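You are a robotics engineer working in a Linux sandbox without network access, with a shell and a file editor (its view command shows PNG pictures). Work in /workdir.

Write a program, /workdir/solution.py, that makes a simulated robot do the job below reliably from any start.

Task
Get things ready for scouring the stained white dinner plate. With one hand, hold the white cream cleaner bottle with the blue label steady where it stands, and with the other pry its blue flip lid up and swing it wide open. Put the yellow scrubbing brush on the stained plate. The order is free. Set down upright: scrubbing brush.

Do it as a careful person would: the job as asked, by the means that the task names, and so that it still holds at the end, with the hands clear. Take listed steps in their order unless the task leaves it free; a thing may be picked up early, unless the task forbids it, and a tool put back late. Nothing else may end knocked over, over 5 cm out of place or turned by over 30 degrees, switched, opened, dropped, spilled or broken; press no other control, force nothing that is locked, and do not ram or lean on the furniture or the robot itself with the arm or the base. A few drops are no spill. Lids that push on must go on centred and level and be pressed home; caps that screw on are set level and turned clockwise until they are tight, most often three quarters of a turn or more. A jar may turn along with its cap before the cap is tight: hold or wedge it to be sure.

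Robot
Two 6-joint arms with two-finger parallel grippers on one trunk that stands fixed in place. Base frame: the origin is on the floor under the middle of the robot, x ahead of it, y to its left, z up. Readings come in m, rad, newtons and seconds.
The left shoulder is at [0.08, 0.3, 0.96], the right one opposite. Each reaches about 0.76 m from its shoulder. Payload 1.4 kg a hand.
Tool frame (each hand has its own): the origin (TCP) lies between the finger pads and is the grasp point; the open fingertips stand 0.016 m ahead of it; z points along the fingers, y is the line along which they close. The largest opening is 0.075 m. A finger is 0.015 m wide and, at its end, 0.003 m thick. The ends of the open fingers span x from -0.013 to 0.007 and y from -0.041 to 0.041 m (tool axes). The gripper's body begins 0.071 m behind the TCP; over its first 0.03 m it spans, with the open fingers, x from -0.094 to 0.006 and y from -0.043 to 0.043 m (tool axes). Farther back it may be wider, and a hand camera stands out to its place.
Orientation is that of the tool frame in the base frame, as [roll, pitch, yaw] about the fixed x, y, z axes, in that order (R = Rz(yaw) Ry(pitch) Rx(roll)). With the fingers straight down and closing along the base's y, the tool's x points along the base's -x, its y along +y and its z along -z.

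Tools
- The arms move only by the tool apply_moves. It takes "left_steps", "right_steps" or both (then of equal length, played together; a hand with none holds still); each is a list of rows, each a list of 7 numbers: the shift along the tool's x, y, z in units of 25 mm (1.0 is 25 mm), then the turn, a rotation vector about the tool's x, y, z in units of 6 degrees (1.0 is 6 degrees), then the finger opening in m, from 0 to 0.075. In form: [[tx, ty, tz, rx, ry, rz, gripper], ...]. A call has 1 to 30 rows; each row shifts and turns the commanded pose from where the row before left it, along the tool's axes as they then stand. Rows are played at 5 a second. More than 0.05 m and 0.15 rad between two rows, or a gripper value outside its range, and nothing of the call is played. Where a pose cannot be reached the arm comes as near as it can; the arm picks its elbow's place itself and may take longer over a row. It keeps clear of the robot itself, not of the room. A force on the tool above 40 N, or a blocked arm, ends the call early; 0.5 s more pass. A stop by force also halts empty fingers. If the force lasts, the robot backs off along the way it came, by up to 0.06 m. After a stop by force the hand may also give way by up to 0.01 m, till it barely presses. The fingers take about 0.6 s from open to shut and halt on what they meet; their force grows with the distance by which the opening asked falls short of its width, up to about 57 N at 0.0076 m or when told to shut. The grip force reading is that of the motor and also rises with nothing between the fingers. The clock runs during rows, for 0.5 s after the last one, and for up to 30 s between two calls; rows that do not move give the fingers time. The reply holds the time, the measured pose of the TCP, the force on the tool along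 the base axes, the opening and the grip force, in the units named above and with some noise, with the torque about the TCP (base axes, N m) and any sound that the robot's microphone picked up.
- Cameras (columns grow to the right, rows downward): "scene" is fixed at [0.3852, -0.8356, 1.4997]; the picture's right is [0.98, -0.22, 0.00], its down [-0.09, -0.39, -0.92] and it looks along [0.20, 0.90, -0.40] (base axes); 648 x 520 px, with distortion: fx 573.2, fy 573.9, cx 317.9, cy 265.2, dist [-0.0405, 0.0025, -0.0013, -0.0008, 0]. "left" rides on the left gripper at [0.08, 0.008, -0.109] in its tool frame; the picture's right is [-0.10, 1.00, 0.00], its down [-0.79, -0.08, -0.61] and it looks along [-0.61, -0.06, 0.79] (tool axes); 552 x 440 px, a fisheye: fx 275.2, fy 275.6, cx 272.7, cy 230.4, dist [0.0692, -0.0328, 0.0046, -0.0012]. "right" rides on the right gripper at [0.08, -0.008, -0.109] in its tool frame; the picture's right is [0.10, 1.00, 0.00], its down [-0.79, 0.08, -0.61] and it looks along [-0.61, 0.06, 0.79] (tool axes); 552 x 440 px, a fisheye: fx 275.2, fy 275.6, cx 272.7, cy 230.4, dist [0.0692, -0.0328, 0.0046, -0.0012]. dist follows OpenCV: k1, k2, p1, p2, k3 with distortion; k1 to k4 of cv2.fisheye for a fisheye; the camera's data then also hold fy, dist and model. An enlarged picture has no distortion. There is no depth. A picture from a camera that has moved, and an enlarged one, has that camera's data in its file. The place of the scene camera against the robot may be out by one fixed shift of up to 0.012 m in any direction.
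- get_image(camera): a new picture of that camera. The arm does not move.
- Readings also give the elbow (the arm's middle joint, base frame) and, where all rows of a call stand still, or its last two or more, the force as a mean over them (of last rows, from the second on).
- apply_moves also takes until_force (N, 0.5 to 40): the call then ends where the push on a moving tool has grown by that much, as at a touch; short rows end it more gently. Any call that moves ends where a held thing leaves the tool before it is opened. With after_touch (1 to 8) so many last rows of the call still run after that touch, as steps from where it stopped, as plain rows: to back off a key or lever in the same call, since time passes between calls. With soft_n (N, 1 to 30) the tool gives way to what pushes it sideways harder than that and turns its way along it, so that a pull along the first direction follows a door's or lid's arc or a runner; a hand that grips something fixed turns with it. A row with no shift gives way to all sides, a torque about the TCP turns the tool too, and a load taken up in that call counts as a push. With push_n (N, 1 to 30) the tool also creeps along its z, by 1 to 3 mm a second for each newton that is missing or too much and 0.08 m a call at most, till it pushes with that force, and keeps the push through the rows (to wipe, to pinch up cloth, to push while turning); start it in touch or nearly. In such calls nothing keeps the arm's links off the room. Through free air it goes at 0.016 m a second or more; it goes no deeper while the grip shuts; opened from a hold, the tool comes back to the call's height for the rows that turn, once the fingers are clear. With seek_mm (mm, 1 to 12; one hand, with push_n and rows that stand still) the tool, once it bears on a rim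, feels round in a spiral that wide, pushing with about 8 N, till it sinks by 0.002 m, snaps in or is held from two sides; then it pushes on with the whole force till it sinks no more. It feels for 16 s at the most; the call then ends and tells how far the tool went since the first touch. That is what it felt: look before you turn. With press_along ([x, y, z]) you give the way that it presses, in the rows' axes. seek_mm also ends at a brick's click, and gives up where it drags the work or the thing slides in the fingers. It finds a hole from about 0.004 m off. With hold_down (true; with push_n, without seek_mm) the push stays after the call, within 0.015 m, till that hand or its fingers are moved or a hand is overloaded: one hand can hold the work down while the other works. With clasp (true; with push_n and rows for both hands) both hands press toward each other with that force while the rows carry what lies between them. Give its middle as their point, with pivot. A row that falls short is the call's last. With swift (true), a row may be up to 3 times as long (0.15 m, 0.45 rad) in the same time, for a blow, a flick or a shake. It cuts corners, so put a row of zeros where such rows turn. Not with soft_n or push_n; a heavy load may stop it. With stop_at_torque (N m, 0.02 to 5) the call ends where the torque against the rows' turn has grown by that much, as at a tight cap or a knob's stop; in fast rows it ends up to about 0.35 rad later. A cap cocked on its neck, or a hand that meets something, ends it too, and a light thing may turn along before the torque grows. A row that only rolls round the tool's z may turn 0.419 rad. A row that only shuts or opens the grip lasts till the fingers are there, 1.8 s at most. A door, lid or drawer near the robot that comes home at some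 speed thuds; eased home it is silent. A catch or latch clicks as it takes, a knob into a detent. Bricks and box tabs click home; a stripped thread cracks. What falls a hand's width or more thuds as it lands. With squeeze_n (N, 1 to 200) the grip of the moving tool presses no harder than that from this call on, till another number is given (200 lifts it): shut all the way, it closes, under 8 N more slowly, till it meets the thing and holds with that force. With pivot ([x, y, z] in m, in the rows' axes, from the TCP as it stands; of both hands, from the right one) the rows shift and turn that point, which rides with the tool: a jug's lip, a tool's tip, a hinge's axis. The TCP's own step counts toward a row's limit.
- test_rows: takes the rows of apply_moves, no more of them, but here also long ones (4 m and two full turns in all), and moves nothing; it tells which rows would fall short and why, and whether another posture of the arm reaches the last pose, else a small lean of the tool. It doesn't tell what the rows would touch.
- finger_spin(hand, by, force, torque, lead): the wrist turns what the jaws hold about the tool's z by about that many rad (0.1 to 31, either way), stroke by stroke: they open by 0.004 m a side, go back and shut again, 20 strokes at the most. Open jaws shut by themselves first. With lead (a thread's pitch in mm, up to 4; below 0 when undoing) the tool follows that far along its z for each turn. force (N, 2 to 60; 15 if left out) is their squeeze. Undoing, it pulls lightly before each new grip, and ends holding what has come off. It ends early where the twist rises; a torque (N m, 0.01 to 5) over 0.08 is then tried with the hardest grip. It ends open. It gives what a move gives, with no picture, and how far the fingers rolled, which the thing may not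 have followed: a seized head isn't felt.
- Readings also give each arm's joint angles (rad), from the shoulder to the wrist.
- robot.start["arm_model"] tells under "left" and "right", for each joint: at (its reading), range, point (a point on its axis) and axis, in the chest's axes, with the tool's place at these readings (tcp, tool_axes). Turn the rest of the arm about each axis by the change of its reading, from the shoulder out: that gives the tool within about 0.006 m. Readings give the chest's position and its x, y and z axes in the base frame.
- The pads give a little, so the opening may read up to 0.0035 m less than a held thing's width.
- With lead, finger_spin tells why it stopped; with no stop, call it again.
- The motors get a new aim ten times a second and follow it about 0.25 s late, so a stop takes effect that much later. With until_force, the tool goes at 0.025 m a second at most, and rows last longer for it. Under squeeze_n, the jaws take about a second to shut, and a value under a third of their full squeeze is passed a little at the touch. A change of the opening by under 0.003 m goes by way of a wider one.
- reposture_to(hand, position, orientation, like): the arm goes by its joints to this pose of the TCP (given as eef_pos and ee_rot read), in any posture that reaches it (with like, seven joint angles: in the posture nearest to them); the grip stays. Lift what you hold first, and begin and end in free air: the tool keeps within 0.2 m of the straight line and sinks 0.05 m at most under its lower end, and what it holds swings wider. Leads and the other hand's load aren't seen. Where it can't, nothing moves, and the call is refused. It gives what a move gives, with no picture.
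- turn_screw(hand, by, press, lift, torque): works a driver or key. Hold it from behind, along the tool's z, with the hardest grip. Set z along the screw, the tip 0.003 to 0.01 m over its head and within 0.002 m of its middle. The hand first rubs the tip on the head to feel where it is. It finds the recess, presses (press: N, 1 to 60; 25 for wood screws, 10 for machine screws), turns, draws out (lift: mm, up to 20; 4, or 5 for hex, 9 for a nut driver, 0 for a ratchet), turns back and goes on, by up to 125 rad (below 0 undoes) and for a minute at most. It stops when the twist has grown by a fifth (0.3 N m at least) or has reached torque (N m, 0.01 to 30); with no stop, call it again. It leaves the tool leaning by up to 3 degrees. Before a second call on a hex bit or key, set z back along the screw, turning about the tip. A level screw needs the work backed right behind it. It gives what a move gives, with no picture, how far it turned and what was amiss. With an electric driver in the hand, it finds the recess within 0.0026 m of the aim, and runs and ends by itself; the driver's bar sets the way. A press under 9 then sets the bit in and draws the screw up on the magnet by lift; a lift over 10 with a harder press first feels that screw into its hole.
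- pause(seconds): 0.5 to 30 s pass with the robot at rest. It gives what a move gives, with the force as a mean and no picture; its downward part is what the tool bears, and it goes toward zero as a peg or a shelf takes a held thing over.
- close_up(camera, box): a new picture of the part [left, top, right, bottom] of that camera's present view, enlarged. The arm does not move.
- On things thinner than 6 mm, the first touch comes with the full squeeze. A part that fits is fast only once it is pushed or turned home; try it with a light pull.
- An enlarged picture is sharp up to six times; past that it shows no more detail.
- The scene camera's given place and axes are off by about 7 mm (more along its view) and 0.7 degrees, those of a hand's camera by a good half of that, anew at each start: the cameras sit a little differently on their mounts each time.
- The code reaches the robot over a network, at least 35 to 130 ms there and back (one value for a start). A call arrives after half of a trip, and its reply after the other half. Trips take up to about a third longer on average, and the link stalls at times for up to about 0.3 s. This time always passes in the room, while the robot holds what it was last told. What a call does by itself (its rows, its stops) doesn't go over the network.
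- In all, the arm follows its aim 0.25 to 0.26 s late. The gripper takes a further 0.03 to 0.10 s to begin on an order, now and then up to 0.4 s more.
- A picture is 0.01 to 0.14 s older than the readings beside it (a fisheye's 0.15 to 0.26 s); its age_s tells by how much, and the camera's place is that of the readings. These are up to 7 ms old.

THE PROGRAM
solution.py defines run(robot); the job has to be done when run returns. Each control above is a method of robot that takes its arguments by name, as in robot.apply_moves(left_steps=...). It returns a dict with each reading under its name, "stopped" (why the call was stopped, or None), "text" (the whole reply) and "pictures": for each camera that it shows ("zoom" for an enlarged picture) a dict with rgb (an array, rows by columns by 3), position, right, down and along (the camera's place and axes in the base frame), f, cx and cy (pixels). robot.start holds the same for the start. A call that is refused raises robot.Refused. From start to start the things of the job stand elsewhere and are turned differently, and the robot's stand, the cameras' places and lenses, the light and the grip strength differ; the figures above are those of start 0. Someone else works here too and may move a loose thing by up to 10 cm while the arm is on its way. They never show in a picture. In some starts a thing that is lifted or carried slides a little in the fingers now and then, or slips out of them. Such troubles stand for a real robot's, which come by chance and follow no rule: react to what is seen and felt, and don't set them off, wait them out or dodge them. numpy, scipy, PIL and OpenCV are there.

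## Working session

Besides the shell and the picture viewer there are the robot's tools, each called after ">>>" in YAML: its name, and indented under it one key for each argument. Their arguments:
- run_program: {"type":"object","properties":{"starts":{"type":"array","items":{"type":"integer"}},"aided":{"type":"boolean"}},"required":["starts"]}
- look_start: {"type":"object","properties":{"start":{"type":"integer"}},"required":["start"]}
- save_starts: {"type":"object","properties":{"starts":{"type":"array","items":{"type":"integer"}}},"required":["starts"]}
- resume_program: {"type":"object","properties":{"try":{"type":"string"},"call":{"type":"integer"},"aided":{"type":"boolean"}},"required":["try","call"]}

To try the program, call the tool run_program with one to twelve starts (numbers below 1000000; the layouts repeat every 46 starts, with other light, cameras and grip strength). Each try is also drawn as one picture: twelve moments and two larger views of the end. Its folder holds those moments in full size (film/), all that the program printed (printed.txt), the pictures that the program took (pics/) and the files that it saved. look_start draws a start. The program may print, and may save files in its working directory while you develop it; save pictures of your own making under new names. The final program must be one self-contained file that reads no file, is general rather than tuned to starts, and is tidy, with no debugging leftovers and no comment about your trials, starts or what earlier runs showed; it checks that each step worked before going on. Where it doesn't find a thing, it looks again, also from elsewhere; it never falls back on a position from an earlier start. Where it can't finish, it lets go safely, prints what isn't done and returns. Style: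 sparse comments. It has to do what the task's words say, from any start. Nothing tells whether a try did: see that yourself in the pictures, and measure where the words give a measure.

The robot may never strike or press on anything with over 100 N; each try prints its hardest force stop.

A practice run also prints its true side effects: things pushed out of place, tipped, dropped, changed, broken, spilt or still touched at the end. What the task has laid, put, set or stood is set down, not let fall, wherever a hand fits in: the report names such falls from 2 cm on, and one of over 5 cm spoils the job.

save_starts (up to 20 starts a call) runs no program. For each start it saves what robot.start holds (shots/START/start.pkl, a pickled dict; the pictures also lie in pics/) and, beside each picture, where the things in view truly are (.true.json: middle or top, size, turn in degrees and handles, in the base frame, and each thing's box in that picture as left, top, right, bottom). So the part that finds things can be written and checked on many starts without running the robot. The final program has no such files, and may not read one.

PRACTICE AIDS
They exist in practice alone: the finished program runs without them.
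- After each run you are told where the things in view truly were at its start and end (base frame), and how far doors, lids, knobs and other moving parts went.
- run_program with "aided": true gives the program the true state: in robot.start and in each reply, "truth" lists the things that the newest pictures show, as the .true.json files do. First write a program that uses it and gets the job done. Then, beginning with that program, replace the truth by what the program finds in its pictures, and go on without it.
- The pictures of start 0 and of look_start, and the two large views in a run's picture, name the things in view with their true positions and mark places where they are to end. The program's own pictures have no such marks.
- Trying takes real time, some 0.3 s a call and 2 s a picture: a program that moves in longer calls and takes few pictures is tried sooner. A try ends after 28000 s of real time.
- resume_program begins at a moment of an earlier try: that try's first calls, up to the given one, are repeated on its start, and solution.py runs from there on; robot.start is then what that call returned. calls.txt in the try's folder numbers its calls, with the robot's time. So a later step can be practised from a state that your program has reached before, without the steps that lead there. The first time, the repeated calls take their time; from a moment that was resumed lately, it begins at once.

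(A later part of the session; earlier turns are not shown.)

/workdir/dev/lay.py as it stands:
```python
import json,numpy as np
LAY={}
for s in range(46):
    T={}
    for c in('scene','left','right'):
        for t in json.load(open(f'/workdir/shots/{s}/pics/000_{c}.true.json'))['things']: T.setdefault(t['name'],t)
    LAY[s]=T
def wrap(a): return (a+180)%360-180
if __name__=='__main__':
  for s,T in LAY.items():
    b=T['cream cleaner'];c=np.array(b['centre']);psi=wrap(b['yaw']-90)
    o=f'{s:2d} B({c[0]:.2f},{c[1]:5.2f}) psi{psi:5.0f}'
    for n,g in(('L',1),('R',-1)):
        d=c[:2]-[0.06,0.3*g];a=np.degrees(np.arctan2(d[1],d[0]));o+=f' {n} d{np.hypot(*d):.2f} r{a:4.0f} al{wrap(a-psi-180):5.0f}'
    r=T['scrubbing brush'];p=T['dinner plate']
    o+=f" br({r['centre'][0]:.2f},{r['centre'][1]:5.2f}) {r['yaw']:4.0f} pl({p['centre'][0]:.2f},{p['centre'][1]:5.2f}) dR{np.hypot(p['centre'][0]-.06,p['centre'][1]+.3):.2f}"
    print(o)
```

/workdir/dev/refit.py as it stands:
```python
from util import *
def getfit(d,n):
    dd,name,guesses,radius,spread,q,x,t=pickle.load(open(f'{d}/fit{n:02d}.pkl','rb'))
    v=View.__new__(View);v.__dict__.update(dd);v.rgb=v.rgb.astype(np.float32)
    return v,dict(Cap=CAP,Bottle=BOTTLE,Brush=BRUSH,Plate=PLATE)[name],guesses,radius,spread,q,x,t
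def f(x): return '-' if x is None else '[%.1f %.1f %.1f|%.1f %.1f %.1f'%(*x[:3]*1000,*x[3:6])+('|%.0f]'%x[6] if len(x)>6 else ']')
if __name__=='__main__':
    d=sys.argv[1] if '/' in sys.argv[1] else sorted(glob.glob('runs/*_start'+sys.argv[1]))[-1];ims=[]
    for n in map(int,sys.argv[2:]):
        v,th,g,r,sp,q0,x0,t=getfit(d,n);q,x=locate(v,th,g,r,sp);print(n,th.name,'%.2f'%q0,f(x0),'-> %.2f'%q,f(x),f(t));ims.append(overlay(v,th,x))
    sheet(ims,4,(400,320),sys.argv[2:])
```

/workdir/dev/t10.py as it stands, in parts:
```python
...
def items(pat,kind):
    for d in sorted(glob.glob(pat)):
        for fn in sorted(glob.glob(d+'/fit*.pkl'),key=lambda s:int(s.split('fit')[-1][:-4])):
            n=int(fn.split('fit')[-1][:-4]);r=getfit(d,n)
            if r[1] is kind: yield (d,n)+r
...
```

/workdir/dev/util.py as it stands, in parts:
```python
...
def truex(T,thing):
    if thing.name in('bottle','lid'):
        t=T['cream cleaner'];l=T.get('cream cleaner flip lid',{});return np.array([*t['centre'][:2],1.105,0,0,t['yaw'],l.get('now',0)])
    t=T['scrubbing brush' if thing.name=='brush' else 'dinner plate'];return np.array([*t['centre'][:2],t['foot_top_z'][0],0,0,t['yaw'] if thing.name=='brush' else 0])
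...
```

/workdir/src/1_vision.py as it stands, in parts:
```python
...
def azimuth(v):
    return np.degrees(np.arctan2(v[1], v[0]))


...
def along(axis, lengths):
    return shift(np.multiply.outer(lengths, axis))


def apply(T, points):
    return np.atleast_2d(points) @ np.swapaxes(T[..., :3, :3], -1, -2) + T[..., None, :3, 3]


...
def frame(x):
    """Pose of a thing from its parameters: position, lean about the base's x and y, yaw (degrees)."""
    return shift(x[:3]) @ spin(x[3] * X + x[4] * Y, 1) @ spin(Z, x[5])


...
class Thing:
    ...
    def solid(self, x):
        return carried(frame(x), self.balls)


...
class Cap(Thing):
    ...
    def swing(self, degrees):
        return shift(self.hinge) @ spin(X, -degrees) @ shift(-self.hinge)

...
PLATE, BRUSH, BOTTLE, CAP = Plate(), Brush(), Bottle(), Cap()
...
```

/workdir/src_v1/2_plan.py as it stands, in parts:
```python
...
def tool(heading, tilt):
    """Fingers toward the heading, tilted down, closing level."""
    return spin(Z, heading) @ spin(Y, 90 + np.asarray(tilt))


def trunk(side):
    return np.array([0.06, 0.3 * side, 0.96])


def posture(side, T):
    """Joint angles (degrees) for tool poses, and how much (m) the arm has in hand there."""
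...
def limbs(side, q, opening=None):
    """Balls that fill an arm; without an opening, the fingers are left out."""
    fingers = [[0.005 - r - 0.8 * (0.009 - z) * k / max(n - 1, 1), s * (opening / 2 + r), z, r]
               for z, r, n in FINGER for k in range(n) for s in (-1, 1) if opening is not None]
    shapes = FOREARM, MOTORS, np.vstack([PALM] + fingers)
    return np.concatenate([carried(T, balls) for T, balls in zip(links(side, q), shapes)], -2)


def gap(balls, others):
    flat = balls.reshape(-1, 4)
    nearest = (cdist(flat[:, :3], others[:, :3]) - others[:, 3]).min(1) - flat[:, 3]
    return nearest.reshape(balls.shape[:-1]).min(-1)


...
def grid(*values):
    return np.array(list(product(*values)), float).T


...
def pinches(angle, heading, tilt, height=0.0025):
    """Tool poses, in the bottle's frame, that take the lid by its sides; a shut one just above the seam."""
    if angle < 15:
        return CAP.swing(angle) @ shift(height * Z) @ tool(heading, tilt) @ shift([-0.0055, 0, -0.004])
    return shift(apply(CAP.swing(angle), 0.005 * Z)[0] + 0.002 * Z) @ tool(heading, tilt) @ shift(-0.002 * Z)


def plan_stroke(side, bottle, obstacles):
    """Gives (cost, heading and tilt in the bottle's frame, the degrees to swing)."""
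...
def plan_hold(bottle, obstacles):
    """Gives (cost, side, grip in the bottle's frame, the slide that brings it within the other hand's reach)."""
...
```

View /workdir/runs/030_start29/film.png

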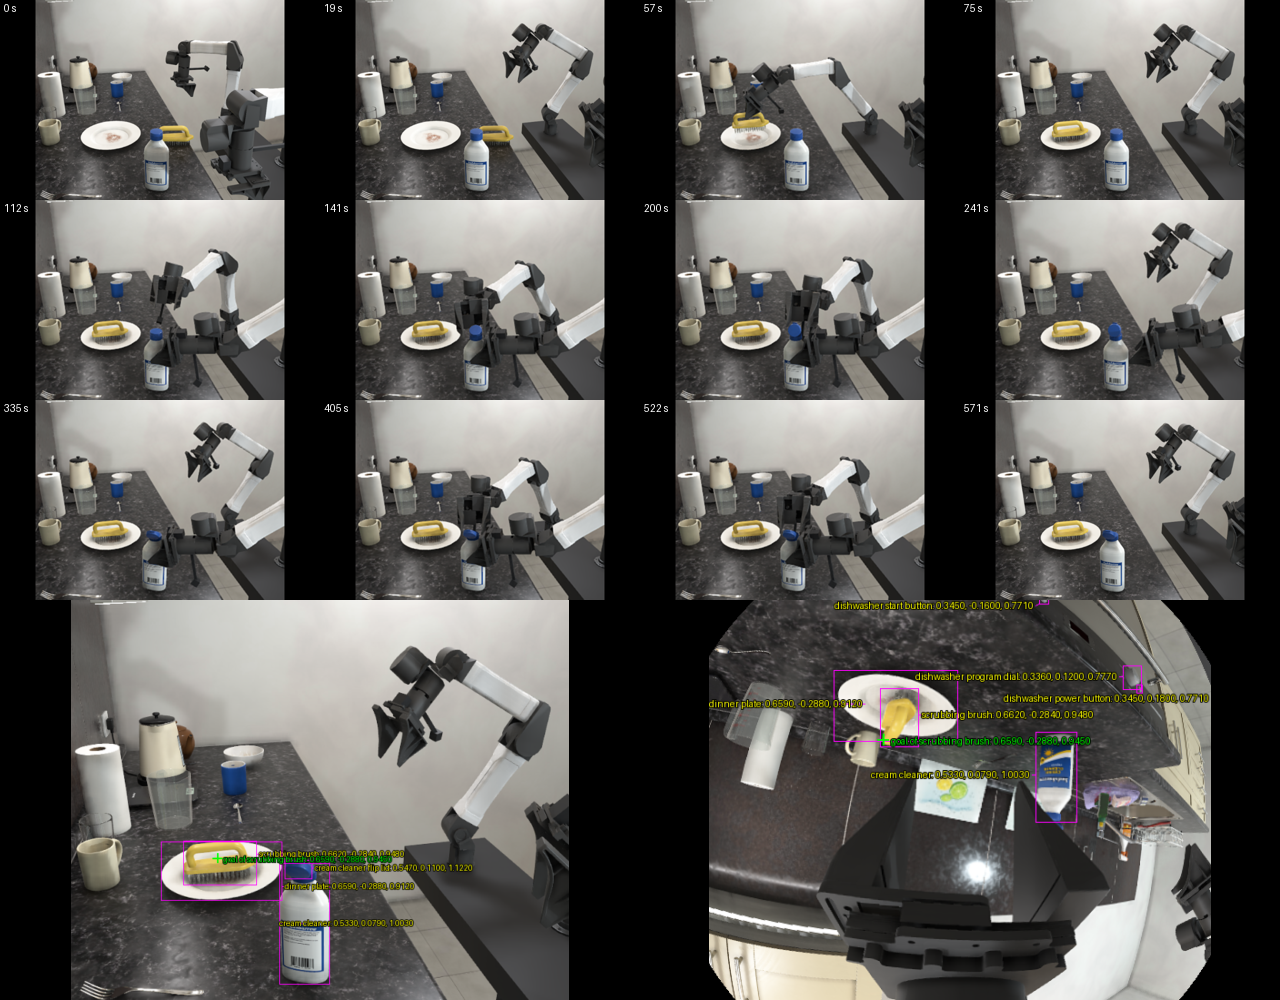

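```bash
cd /workdir && cat > dev/t12.py <<'E'
from refit import *
np.set_printoptions(suppress=True,precision=3,linewidth=150)
b=np.array([.521,.079,1.105,0,0,-19,0])
from lay import LAY
T=LAY[29];b=truex(T,BOTTLE);p=truex(T,PLATE);print(b)
obs=np.vstack([PLATE.solid(p),BRUSH.solid(np.r_[p[:2],0.91,0,0,0])])
H=plan_hold(b,obs);print(H[0],H[1],H[2][:3,3],azimuth(H[2][:3,2]),np.degrees(np.arcsin(-H[2][2,2])))
side=H[1];hol=limbs(side,posture(side,frame(b)@H[2])[0],0.046)
for a in(0,24,48,72,96,112):
    b[6]=a;c,h,t,d=plan_stroke(-side,b,np.vstack([obs,hol]))
    G=frame(b)@pinches(a,h,t);L=limbs(-side,posture(-side,G)[0],0.06)
    D=cdist(L[:,:3],hol[:,:3])-L[:,3:]-hol[:,3];i,j=np.unravel_index(D.argmin(),D.shape)
    print(a,round(c,1),h,t,d,'gap %.3f'%D.min(),apply(inv(G),L[i,:3])[0],apply(inv(frame(b)@H[2]),hol[j,:3])[0])
E
python dev/t12.py; sed -n 9,52p runs/030_start29/dbg.txt | grep -v settle | cut -c1-140 | tail -24; ls runs/030_start29/film runs/030_start29/pics | head -40
```

```text
[  0.519   0.079   1.105   0.      0.    -21.     -0.   ]
6.546479158350158 1 [-0.002  0.    -0.09 ] -7.000000000000001 11.999999999999996
0 3.4 98.0 -6.0 24 gap 0.005 [-0.007  0.042 -0.036] [-0.065 -0.038 -0.06 ]
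24 2.6 90.0 -6.0 24 gap 0.006 [-0.007  0.042 -0.036] [-0.065 -0.038 -0.06 ]
48 2.1 98.0 -12.0 24 gap 0.010 [-0.007  0.042 -0.036] [-0.065 -0.038 -0.06 ]
72 2.2 98.0 -12.0 24 gap 0.011 [-0.007  0.042 -0.036] [-0.077 -0.03  -0.086]
96 2.7 98.0 -12.0 24 gap 0.009 [-0.01   0.045 -0.06 ] [-0.065 -0.038 -0.06 ]
112 3.3 98.0 -12.0 24 gap 0.006 [-0.01   0.045 -0.06 ] [-0.065 -0.038 -0.06 ]
fit12 c59 Bottle q0.73 [509 78 1129|-0.5 -1.8 338.6|-0] true [519 79 1106|0.0 0.0 -21.0|-0]
fit13 c62 Bottle q0.70 [508 78 1128|-0.6 -2.3 338.4|-0] true [519 79 1106|0.0 0.0 -21.0|-0]
fit14 c65 Bottle q0.57 [506 81 1126|-1.0 -2.9 338.4|-0] true [519 79 1106|0.0 0.0 -21.0|-0]
  c70 jaws left (0, 40) 0.0464 [ 0.2 -0.8 -0.4] [ 0.1 -0.1 -0. ]
fit15 c74 Bottle q0.55 [527 75 1083|-1.3 5.9 338.5|-0] true [519 79 1106|0.0 0.0 -21.0|-0]
fit16 c81 Bottle q0.60 [532 72 1087|-2.7 6.6 338.2|-0] true [520 79 1106|0.0 0.0 -21.0|-0]
fit17 c84 Bottle q0.59 [532 72 1089|-2.9 6.5 338.0|-0] true [520 79 1106|0.0 0.0 -21.0|-0]
fit18 c87 Cap q0.68 [531 71 1090|-4.8 6.0 338.0|-1] true [520 79 1106|0.0 0.0 -21.0|-0]
  c88 jaws right (0, 200) 0.0389 [ 0.2  0.1 -0. ] [-0.1  0.   0. ]
fit19 c91 Cap q0.85 [530 68 1097|-3.6 6.3 337.7|24] true [521 80 1106|0.0 0.0 -21.0|24]
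fit20 c94 Cap q0.57 [537 71 1089|-6.0 5.9 338.3|12] true [521 80 1106|0.0 0.0 -21.0|24]
fit21 c101 Cap q0.76 [532 70 1093|-5.0 6.1 337.8|11] true [521 80 1106|0.0 0.0 -21.0|24]
fit22 c106 Cap q0.74 [532 69 1091|-5.5 5.9 337.9|10] true [521 80 1106|0.0 0.0 -21.0|24]
  c111 jaws right (0, 200) 0.0392 [-0.2 -1.9  0. ] [0.6 0.1 0.1]
fit23 c114 Cap q0.82 [524 63 1084|-1.9 7.3 337.6|33] true [520 76 1106|1.0 0.0 -23.0|47]
fit24 c121 Cap q0.49 [534 73 1090|-3.6 6.2 337.9|36] true [521 78 1106|0.0 0.0 -22.0|47]
fit25 c124 Cap q0.53 [533 73 1091|-4.4 6.1 338.1|36] true [521 78 1106|0.0 0.0 -23.0|47]
  c125 jaws right (0, 20) 0.0396 [1.7 0.9 2.2] [0.3 0.2 0.4]
fit26 c128 Cap q0.70 [528 70 1096|-2.2 6.2 337.9|67] true [521 79 1106|0.0 0.0 -22.0|72]
fit27 c135 Cap q0.66 [534 69 1086|-2.2 5.9 338.4|70] true [521 79 1106|0.0 0.0 -22.0|72]
fit28 c142 Cap q0.67 [534 70 1085|-1.9 5.7 338.7|72] true [521 79 1106|0.0 0.0 -22.0|72]
c143 apply_moves stopped in row 2 (right hand): the arm was blocked (hand on the other arm); the commanded pose is now the measured one []
fit29 c151 Plate q0.69 [643 -292 905|0.5 0.5 -0.7] true [659 -288 900|0.0 0.0 -98.0]
fit30 c152 Bottle q0.75 [511 90 1120|-0.9 0.6 337.7|-0] true [521 79 1106|0.0 0.0 -22.0|72]
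runs/030_start29/film:
00_0s.png
01_19s.png
02_57s.png
03_75s.png
04_112s.png
05_141s.png
06_200s.png
07_241s.png
08_335s.png
09_405s.png
10_522s.png
11_571s.png

runs/030_start29/pics:
000_left.json
000_left.png
000_right.json
000_right.png
000_scene.json
000_scene.png
004_left.json
004_left.png
005_zoom.json
005_zoom.png
010_right.json
010_right.png
011_zoom.json
011_zoom.png
014_scene.json
014_scene.png
015_zoom.json
015_zoom.png
016_zoom.json
016_zoom.png
017_zoom.json
017_zoom.png
021_zoom.json
021_zoom.png
024_zoom.json
```

```bash
cd /workdir && python - <<'E'
import cv2,numpy as np
a=cv2.imread('runs/030_start29/film/06_200s.png');print(a.shape)
h,w=a.shape[:2];a=a[int(.3*h):,int(.3*w):int(.9*w)];a=(255*(a/255)**0.55).astype(np.uint8);a=cv2.resize(a,None,fx=2.2,fy=2.2,interpolation=cv2.INTER_CUBIC)
b=cv2.imread('runs/030_start29/pics/142_zoom.png');b=(255*(b/255)**0.55).astype(np.uint8);b=cv2.resize(b,(int(b.shape[1]*a.shape[0]/b.shape[0]),a.shape[0]))
cv2.imwrite('dev/m.png',np.hstack([a,b]))
E
```

```text
(400, 640, 3)[ WARN:0@0.048] global loadsave.cpp:275 findDecoder imread_('runs/030_start29/pics/142_zoom.png'): can't open/read file: check file path/integrity
Traceback (most recent call last):
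  File "<stdin>", line 4, in <module>
TypeError: unsupported operand type(s) for /: 'NoneType' and 'int'
```

View /workdir/dev/m.png

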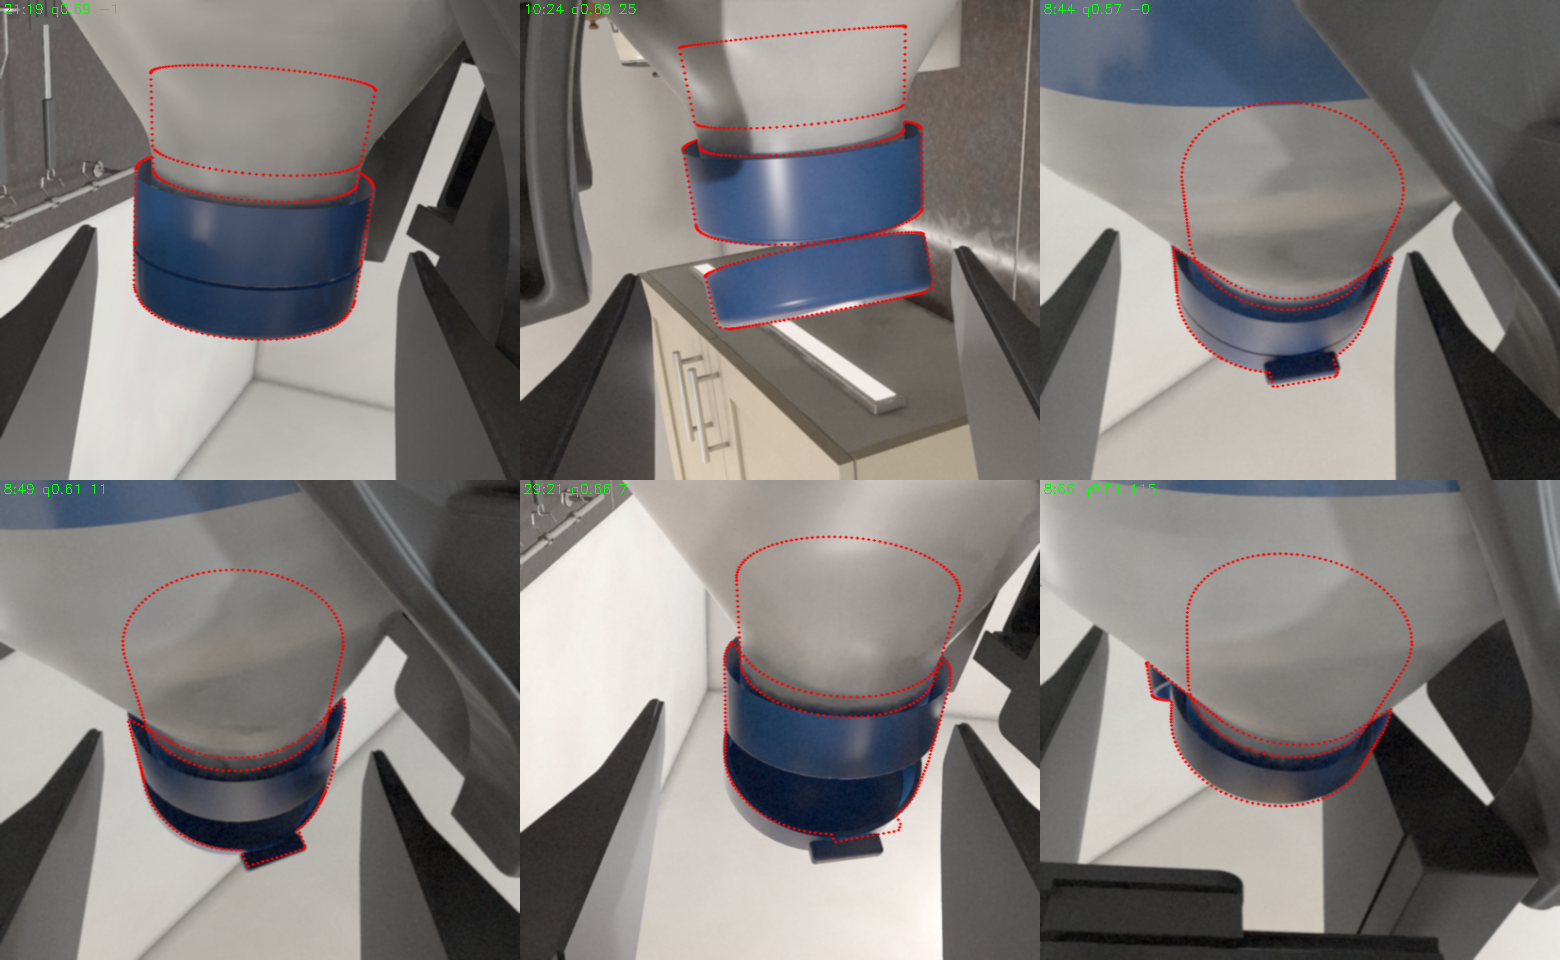

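```bash
cd /workdir && python - <<'E'
import cv2,numpy as np
a=cv2.imread('runs/030_start29/film/06_200s.png')
h,w=a.shape[:2];a=a[int(.3*h):,int(.4*w):int(.8*w)];a=(255*(a/255)**0.55).astype(np.uint8);a=cv2.resize(a,None,fx=2.2,fy=2.2,interpolation=cv2.INTER_CUBIC)
b=cv2.imread('runs/030_start29/fit28.jpg');b=(255*(b/255)**0.55).astype(np.uint8);b=cv2.resize(b,(int(b.shape[1]*a.shape[0]/b.shape[0]),a.shape[0]))
cv2.imwrite('dev/m.png',np.hstack([a,b]))
E
```

```text
(no output)
```

View /workdir/dev/m.png

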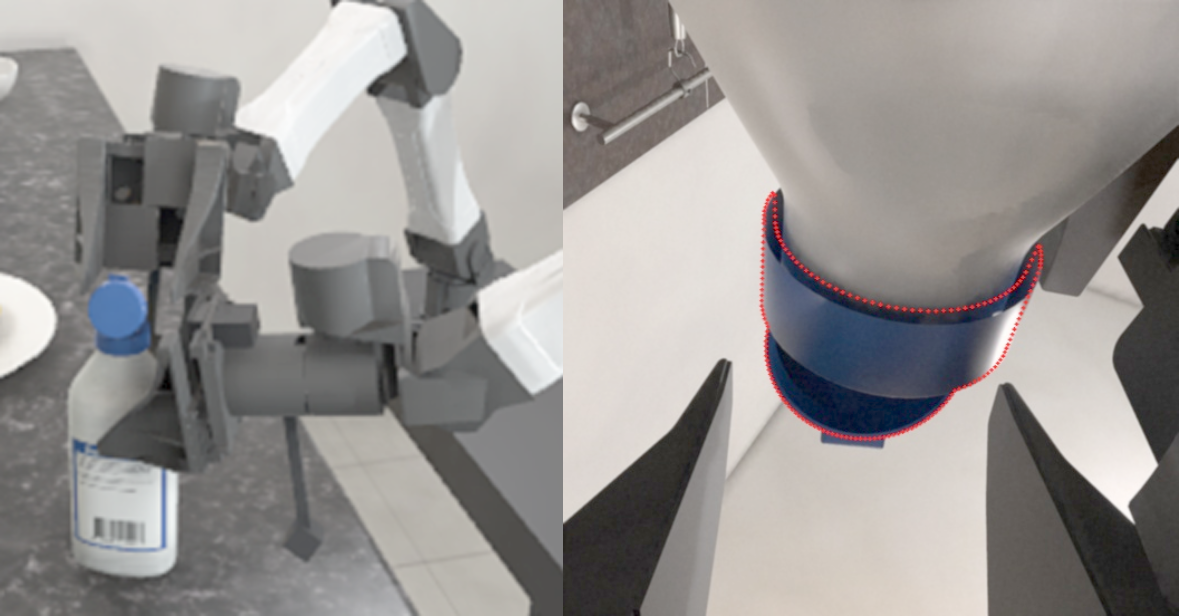

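```bash
cd /workdir && cat > dev/t13.py <<'E'
from util import *
from lay import LAY
for s,T in LAY.items():
    b,r,p=(truex(T,k) for k in(BOTTLE,BRUSH,PLATE))
    d=[np.linalg.norm((b[:3]-trunk(g))[:2]) for g in(1,-1)];a=[wrap(azimuth(b[:3]-trunk(g))-b[5]) for g in(1,-1)]
    if max(d)>0.64: print(s,b[:2].round(3),'yaw',round(b[5]),'L d%.3f a%.0f'%(d[0],a[0]),'R d%.3f a%.0f'%(d[1],a[1]),'plate',p[:2].round(2))
E
python dev/t13.py; (time python dev/t6.py) 2>&1 | cut -c1-4,33-140
```

```text
2 [0.592 0.163] yaw 71 L d0.549 a-85 R d0.705 a-30 plate [ 0.82 -0.18]
4 [0.602 0.1  ] yaw 18 L d0.578 a-38 R d0.674 a18 plate [ 0.77 -0.27]
5 [0.522 0.207] yaw 86 L d0.471 a-97 R d0.686 a-38 plate [ 0.82 -0.19]
6 [0.564 0.151] yaw 169 L d0.526 a175 R d0.676 a-127 plate [ 0.72 -0.08]
7 [0.62  0.137] yaw -43 L d0.583 a27 R d0.710 a81 plate [ 0.8  -0.11]
8 [0.564 0.148] yaw -55 L d0.526 a38 R d0.674 a97 plate [ 0.67 -0.16]
9 [0.517 0.169] yaw -75 L d0.475 a59 R d0.655 a121 plate [ 0.68 -0.25]
10 [0.602 0.135] yaw 11 L d0.567 a-28 R d0.695 a28 plate [ 0.82 -0.18]
12 [0.609 0.203] yaw 84 L d0.558 a-94 R d0.745 a-42 plate [ 0.82 -0.2 ]
13 [0.5   0.199] yaw -76 L d0.451 a63 R d0.665 a125 plate [ 0.77 -0.01]
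14 [0.588 0.196] yaw -145 L d0.538 a134 R d0.724 a-172 plate [ 0.78 -0.17]
18 [0.393 0.281] yaw 98 L d0.334 a-101 R d0.670 a-38 plate [ 0.75 -0.03]
20 [0.605 0.04 ] yaw 110 L d0.604 a-136 R d0.642 a-78 plate [ 0.82 -0.19]
21 [0.559 0.11 ] yaw 151 L d0.534 a-172 R d0.646 a-112 plate [ 0.82 -0.12]
22 [0.492 0.198] yaw 49 L d0.444 a-62 R d0.659 a0 plate [ 0.82 -0.18]
23 [0.534 0.281] yaw -112 L d0.474 a110 R d0.750 a163 plate [ 0.77 -0.09]
24 [0.516 0.172] yaw 76 L d0.474 a-92 R d0.656 a-30 plate [ 0.82 -0.16]
25 [0.621 0.212] yaw 84 L d0.568 a-93 R d0.760 a-42 plate [ 0.82 -0.16]
26 [0.584 0.143] yaw 49 L d0.547 a-66 R d0.686 a-9 plate [ 0.82 -0.18]
27 [0.632 0.268] yaw -62 L d0.573 a59 R d0.806 a107 plate [ 0.8  -0.08]
31 [0.538 0.247] yaw 39 L d0.481 a-45 R d0.726 a10 plate [ 0.75 -0.15]
33 [0.526 0.284] yaw -25 L d0.466 a23 R d0.747 a76 plate [ 0.75 -0.09]
36 [0.588 0.171] yaw 68 L d0.544 a-82 R d0.708 a-26 plate [ 0.77 -0.01]
38 [0.627 0.216] yaw 0 L d0.573 a-8 R d0.767 a42 plate [0.75 0.02]
40 [0.533 0.294] yaw -53 L d0.473 a52 R d0.759 a104 plate [ 0.72 -0.17]
41 [0.603 0.122] yaw 45 L d0.571 a-63 R d0.688 a-7 plate [ 0.81 -0.15]
42 [ 0.64  -0.118] yaw -47 L d0.715 a11 R d0.608 a64 plate [ 0.62 -0.61]
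43 [0.589 0.181] yaw 14 L d0.542 a-27 R d0.715 a28 plate [ 0.78 -0.22]
 0 b| hold 1.9 R d7 t4 z-90 sl0 | 0.6 F0 t12 +36; 0.2 F-8 t0 +36; 0.7 F-8 t0 +36; 0.7s
 1 b| hold 3.6 R d7 t12 z-90 sl0 | 1.9 B-8 t36 +36; 1.1 B0 t24 +36; 1.3 B-8 t30 +36; 0.6s
 2 b0| hold 1.0 R d0 t4 z-90 sl0 | 0.5 B0 t30 +36; 0.1 B0 t30 +36; 0.4 B0 t30 +36; 0.5s
 3 b40| hold 3.7 R d7 t12 z-90 sl0 | 2.0 B0 t30 +36; 1.1 B0 t24 +36; 1.3 B-8 t30 +36; 0.5s
 4 b| hold 5.4 R d14 t12 z-90 sl0 | 2.5 B-8 t18 +36; 1.3 B-16 t18 +36; 1.3 B-16 t18 +36; 0.6s
 5 b| hold 0.9 R d0 t4 z-90 sl0 | 0.4 B0 t36 +36; 0.1 B0 t30 +36; 0.4 B0 t30 +36; 0.5s
 6 b| hold 7.1 L d-14 t12 z-90 sl0 | 3.9 B8 t6 +36; 1.9 B8 t6 +36; 1.3 B8 t6 +36; 0.6s
 7 b via [ 0.56 -0.06 -2.  ] from [  0.56  -0.06 -62.  ]| hold 12.4 L d-14 t12 z-90 sl2 | 3.7 F16 t-24 +24; 3.9 
 8 b| hold 7.5 L d-7 t12 z-90 sl0 | 3.3 F24 t-24 +36; 2.8 F16 t-18 +24; 4.5 F8 t-12 +12; 0.5s
 9 b| hold 2.2 R d-7 t4 z-90 sl0 | 0.9 F-8 t6 +36; 0.3 F-8 t0 +36; 0.5 F-8 t0 +36; 0.6s
10 b30| hold 5.2 R d-7 t4 z-90 sl0 | 2.7 B-16 t18 +36; 1.7 B-16 t12 +24; 1.7 B-16 t12 +24; 0.4s
11 b| hold 1.2 R d0 t4 z-90 sl0 | 0.5 B0 t36 +36; 0.1 B0 t24 +36; 0.4 B0 t24 +36; 0.7s
12 b| hold 5.9 R d-14 t4 z-89 sl0 | 0.3 B8 t30 +36; 0.1 B0 t30 +36; 0.3 B0 t30 +36; 0.3s
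13 b0| hold 2.0 R d-7 t4 z-90 sl0 | 0.8 F-8 t12 +36; 0.3 F-8 t0 +36; 0.4 F-8 t6 +36; 0.5s
14 b10| hold 3.5 R d7 t4 z-90 sl0 | 1.6 F0 t-12 +36; 0.8 F0 t-6 +24; 1.5 F0 t-6 +24; 0.5s
15 b| hold 2.4 R d7 t4 z-90 sl0 | 0.4 B0 t30 +36; 0.0 B0 t24 +36; 0.2 B0 t24 +36; 0.7s
16 b6 via [ 0.5  -0.13 -6.  ] from [  0.56  -0.13 -66.  ]| hold 3.6 L d-7 t12 z-90 sl0 | 2.0 B0 t30 +36; 1.0 B0 
17 b0| hold 5.1 L d-7 t12 z-90 sl0 | 2.4 F16 t-12 +36; 1.7 F8 t-12 +36; 2.7 F8 t-6 +24; 0.6s
18 b0| hold 1.3 R d7 t4 z-90 sl0 | 0.4 B0 t36 +36; 0.0 B0 t30 +36; 0.2 B0 t24 +36; 0.6s
19 b| hold 4.2 R d7 t12 z-90 sl0 | 2.2 B-8 t30 +36; 1.3 B-16 t30 +36; 1.7 B-16 t24 +36; 0.7s
20 b30| hold 2.9 L d-14 t4 z-90 sl0 | 0.5 B-8 t18 +36; 0.1 B0 t18 +36; 0.1 B0 t18 +36; 0.5s
21 b30| hold 4.7 L d-7 t12 z-90 sl0 | 2.8 B-8 t12 +36; 1.3 B0 t12 +36; 1.4 B0 t18 +36; 0.6s
22 b| hold 3.4 R d7 t12 z-90 sl0 | 1.8 B0 t36 +36; 1.0 B0 t36 +36; 1.3 B-8 t30 +36; 0.6s
23 b0| hold 1.8 R d0 t4 z-89 sl0 | 0.4 F-8 t0 +36; 0.1 F0 t0 +36; 0.2 F0 t0 +36; 0.5s
24 b| hold 3.4 R d7 t12 z-90 sl0 | 1.8 B0 t36 +36; 1.0 B0 t36 +36; 1.3 B-8 t30 +36; 0.6s
25 b20| hold 13.9 R d-21 t4 z-109 sl0 | 0.0 B0 t30 +36; 0.0 B0 t30 +36; 0.0 B0 t30 +36; 0.2s
26 b4 via [ 0.49 -0.07 73.  ] from [  0.55  -0.14 103.  ]| hold 3.6 R d7 t12 z-90 sl0 | 2.0 B0 t30 +36; 1.0 B0 t
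27 b30| hold 20.5 L d0 t12 z-90 sl12 | 4.0 F32 t-24 +36; 3.6 F16 t-18 +24; 4.9 F16 t-12 +12; 0.6s
28 b| hold 3.9 R d0 t12 z-90 sl0 | 2.1 F-8 t6 +36; 1.4 F-16 t-6 +36; 2.2 F-16 t-6 +36; 0.6s
29 b| hold 6.5 L d-7 t12 z-90 sl0 | 3.4 F8 t-6 +24; 2.0 F8 t-12 +24; 3.3 F8 t-12 +24; 0.8s
30 b| hold 6.3 R d7 t12 z-90 sl0 | 3.6 B-24 t30 +36; 2.1 B-24 t24 +36; 2.4 B-24 t24 +36; 0.8s
31 b| hold 1.2 R d0 t4 z-90 sl0 | 0.6 B-8 t30 +36; 0.1 B0 t24 +36; 0.4 B-8 t30 +36; 0.6s
32 b0| hold 3.6 L d-7 t12 z-90 sl0 | 2.0 B0 t36 +36; 1.0 B0 t30 +36; 1.3 B8 t30 +36; 0.6s
33 b0| hold 16.4 L d-14 t12 z-90 sl6 | 3.7 F16 t-24 +24; 3.9 F8 t-18 +12; 6.2 F0 t-12 +12; 0.8s
34 b10| hold 7.6 L d-7 t12 z-90 sl0 | 3.8 F16 t-18 +24; 2.5 F8 t-18 +24; 4.1 F8 t-6 +12; 0.4s
35 b via [  0.49  -0.23 -42.  ] from [  0.49  -0.23 -72.  ]| hold 13.9 R d21 t12 z-90 sl0 | 7.7 B-16 t0 +24; 3.1
36 b| hold 1.0 R d0 t4 z-90 sl0 | 0.5 B0 t36 +36; 0.1 B0 t30 +36; 0.4 B0 t30 +36; 0.7s
37 b62 via [ 0.53 -0.3  28.  ] from [ 0.59 -0.3  88.  ]| hold 3.7 R d7 t12 z-90 sl0 | 2.0 B-8 t30 +36; 1.1 B0 t2
38 b0| hold 28.3 L d-21 t12 z-90 sl12 | 6.5 F0 t-12 +12; 4.2 F0 t-18 +12; 8.5 F-8 t-6 +12; 1.1s
39 b| hold 3.4 R d7 t12 z-90 sl0 | 1.8 B0 t36 +36; 1.0 B0 t36 +36; 1.3 B-8 t30 +36; 0.7s
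40 b| hold 16.1 L d0 t12 z-90 sl6 | 4.3 F24 t-18 +24; 4.1 F16 t-12 +12; 7.2 F16 t-12 +12; 0.7s
41 b260 via [ 0.55 -0.19 36.  ] from [ 0.61 -0.19 96.  ]| hold 3.7 R d7 t12 z-90 sl0 | 2.0 B-8 t30 +36; 1.1 B0 t
42 b| hold 4.1 L d-7 t4 z-90 sl0 | 1.7 F8 t-18 +36; 1.0 F8 t-12 +24; 2.1 F-8 t-6 +24; 0.7s
43 b| hold 3.4 R d7 t4 z-90 sl0 | 1.6 B-16 t18 +36; 1.1 B-16 t18 +36; 1.1 B-16 t12 +24; 0.5s
44 b20| hold 3.9 R d0 t12 z-90 sl0 | 2.0 F-8 t6 +36; 1.4 F-16 t-6 +36; 2.2 F-16 t-6 +36; 0.5s
45 b0| hold 4.2 L d-7 t12 z-90 sl0 | 2.4 B-8 t18 +36; 1.2 B-8 t18 +36; 1.3 B8 t24 +36; 0.6s

real
user
sys	
```

```bash
cd /workdir && cat > dev/t14.py <<'E'
from util import *
from lay import LAY
for s in (7,8,17,25,29,33,34,35,38,40,27):
    T=LAY[s];b,r,p=(truex(T,k) for k in(BOTTLE,BRUSH,PLATE));F=frame(b)
    far=-1 if np.linalg.norm(b[:3]-trunk(-1))>np.linalg.norm(b[:3]-trunk(1)) else 1
    h,t,z,dp=grid(range(0,360,6),range(-24,13,6),(-.045,-.035),(0.002,0.01));G=along(Z,z)@tool(h,t)@along(-Z,dp)
    q,sl=posture(far,F@G);ok=np.flatnonzero(sl>0.004);best=[]
    H,Tl=grid(range(0,360,10),range(-12,73,6));P=pinches(0,H,Tl)
    Ps=[posture(-far,F@CAP.swing(a)@P) for a in(0,18,36)];good=np.flatnonzero(np.min([x[1] for x in Ps],0)>0.008)
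    L=[limbs(-far,x[0][good],o) for x,o in zip(Ps,(0.06,.04,.04))]
    for k in ok[::3]:
        hol=limbs(far,q[k],0.06);g=np.min([gap(l,hol) for l in L],0)
        for lim in(40,60,90):
            m=abs(abs(wrap(H[good]))-90)<=lim
            if m.any(): j=np.flatnonzero(m)[g[m].argmax()];best.append((lim,round(g[j]*1000),int(h[k]),int(t[k]),z[k],round(sl[k]*1000),int(H[good][j]),int(Tl[good][j])))
    print(s,[tuple(map(float,max([x for x in best if x[0]==lim],default=(lim,)))) for lim in(40,60,90)])
E
python dev/t14.py | sed 's/\.0,/,/g; s/\.0)/)/g'
```

```text
7 [(40, 17, 120, -24, -0.045, 14, 50, 6), (60, 33, 120, -24, -0.045, 14, 330, -6), (90, 33, 120, -24, -0.045, 14, 330, -6)]
8 [(40, 31, 132, -24, -0.045, 33, 50, 18), (60, 32, 132, -24, -0.045, 33, 30, 18), (90, 35, 114, -24, -0.045, 34, 20, 24)]
17 [(40, 30, 54, -18, -0.045, 22, 310, 36), (60, 33, 72, -18, -0.045, 25, 330, 48), (90, 33, 102, -18, -0.045, 21, 0, 48)]
25 [(40, 18, 324, -24, -0.045, 21, 240, 30), (60, 23, 324, -24, -0.045, 21, 210, 12), (90, 23, 324, -24, -0.045, 21, 210, 12)]
29 [(40, 35, 48, -24, -0.045, 9, 310, 30), (60, 36, 66, -24, -0.045, 10, 330, 30), (90, 37, 84, -24, -0.045, 7, 340, 42)]
33 [(40, 25, 102, -18, -0.045, 13, 50, 30), (60, 36, 66, -24, -0.045, 30, 330, 30), (90, 36, 102, -24, -0.045, 10, 0, 36)]
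34 [(40, 32, 96, -24, -0.045, 13, 310, 6), (60, 34, 60, -24, -0.045, 19, 330, 24), (90, 36, 96, -24, -0.045, 13, 0, 30)]
35 [(40, 27, 282, -18, -0.045, 17, 60, -12), (60, 27, 282, -18, -0.045, 17, 60, -12), (90, 27, 282, -18, -0.045, 17, 60, -12)]
38 [(40, 33, 36, -24, -0.045, 13, 310, 24), (60, 33, 36, -24, -0.045, 13, 310, 24), (90, 33, 36, -24, -0.045, 13, 310, 24)]
40 [(40, 31, 126, -24, -0.045, 5, 50, 18), (60, 34, 126, -24, -0.045, 5, 30, 24), (90, 34, 126, -24, -0.045, 5, 30, 24)]
27 [(40,), (60,), (90,)]
```

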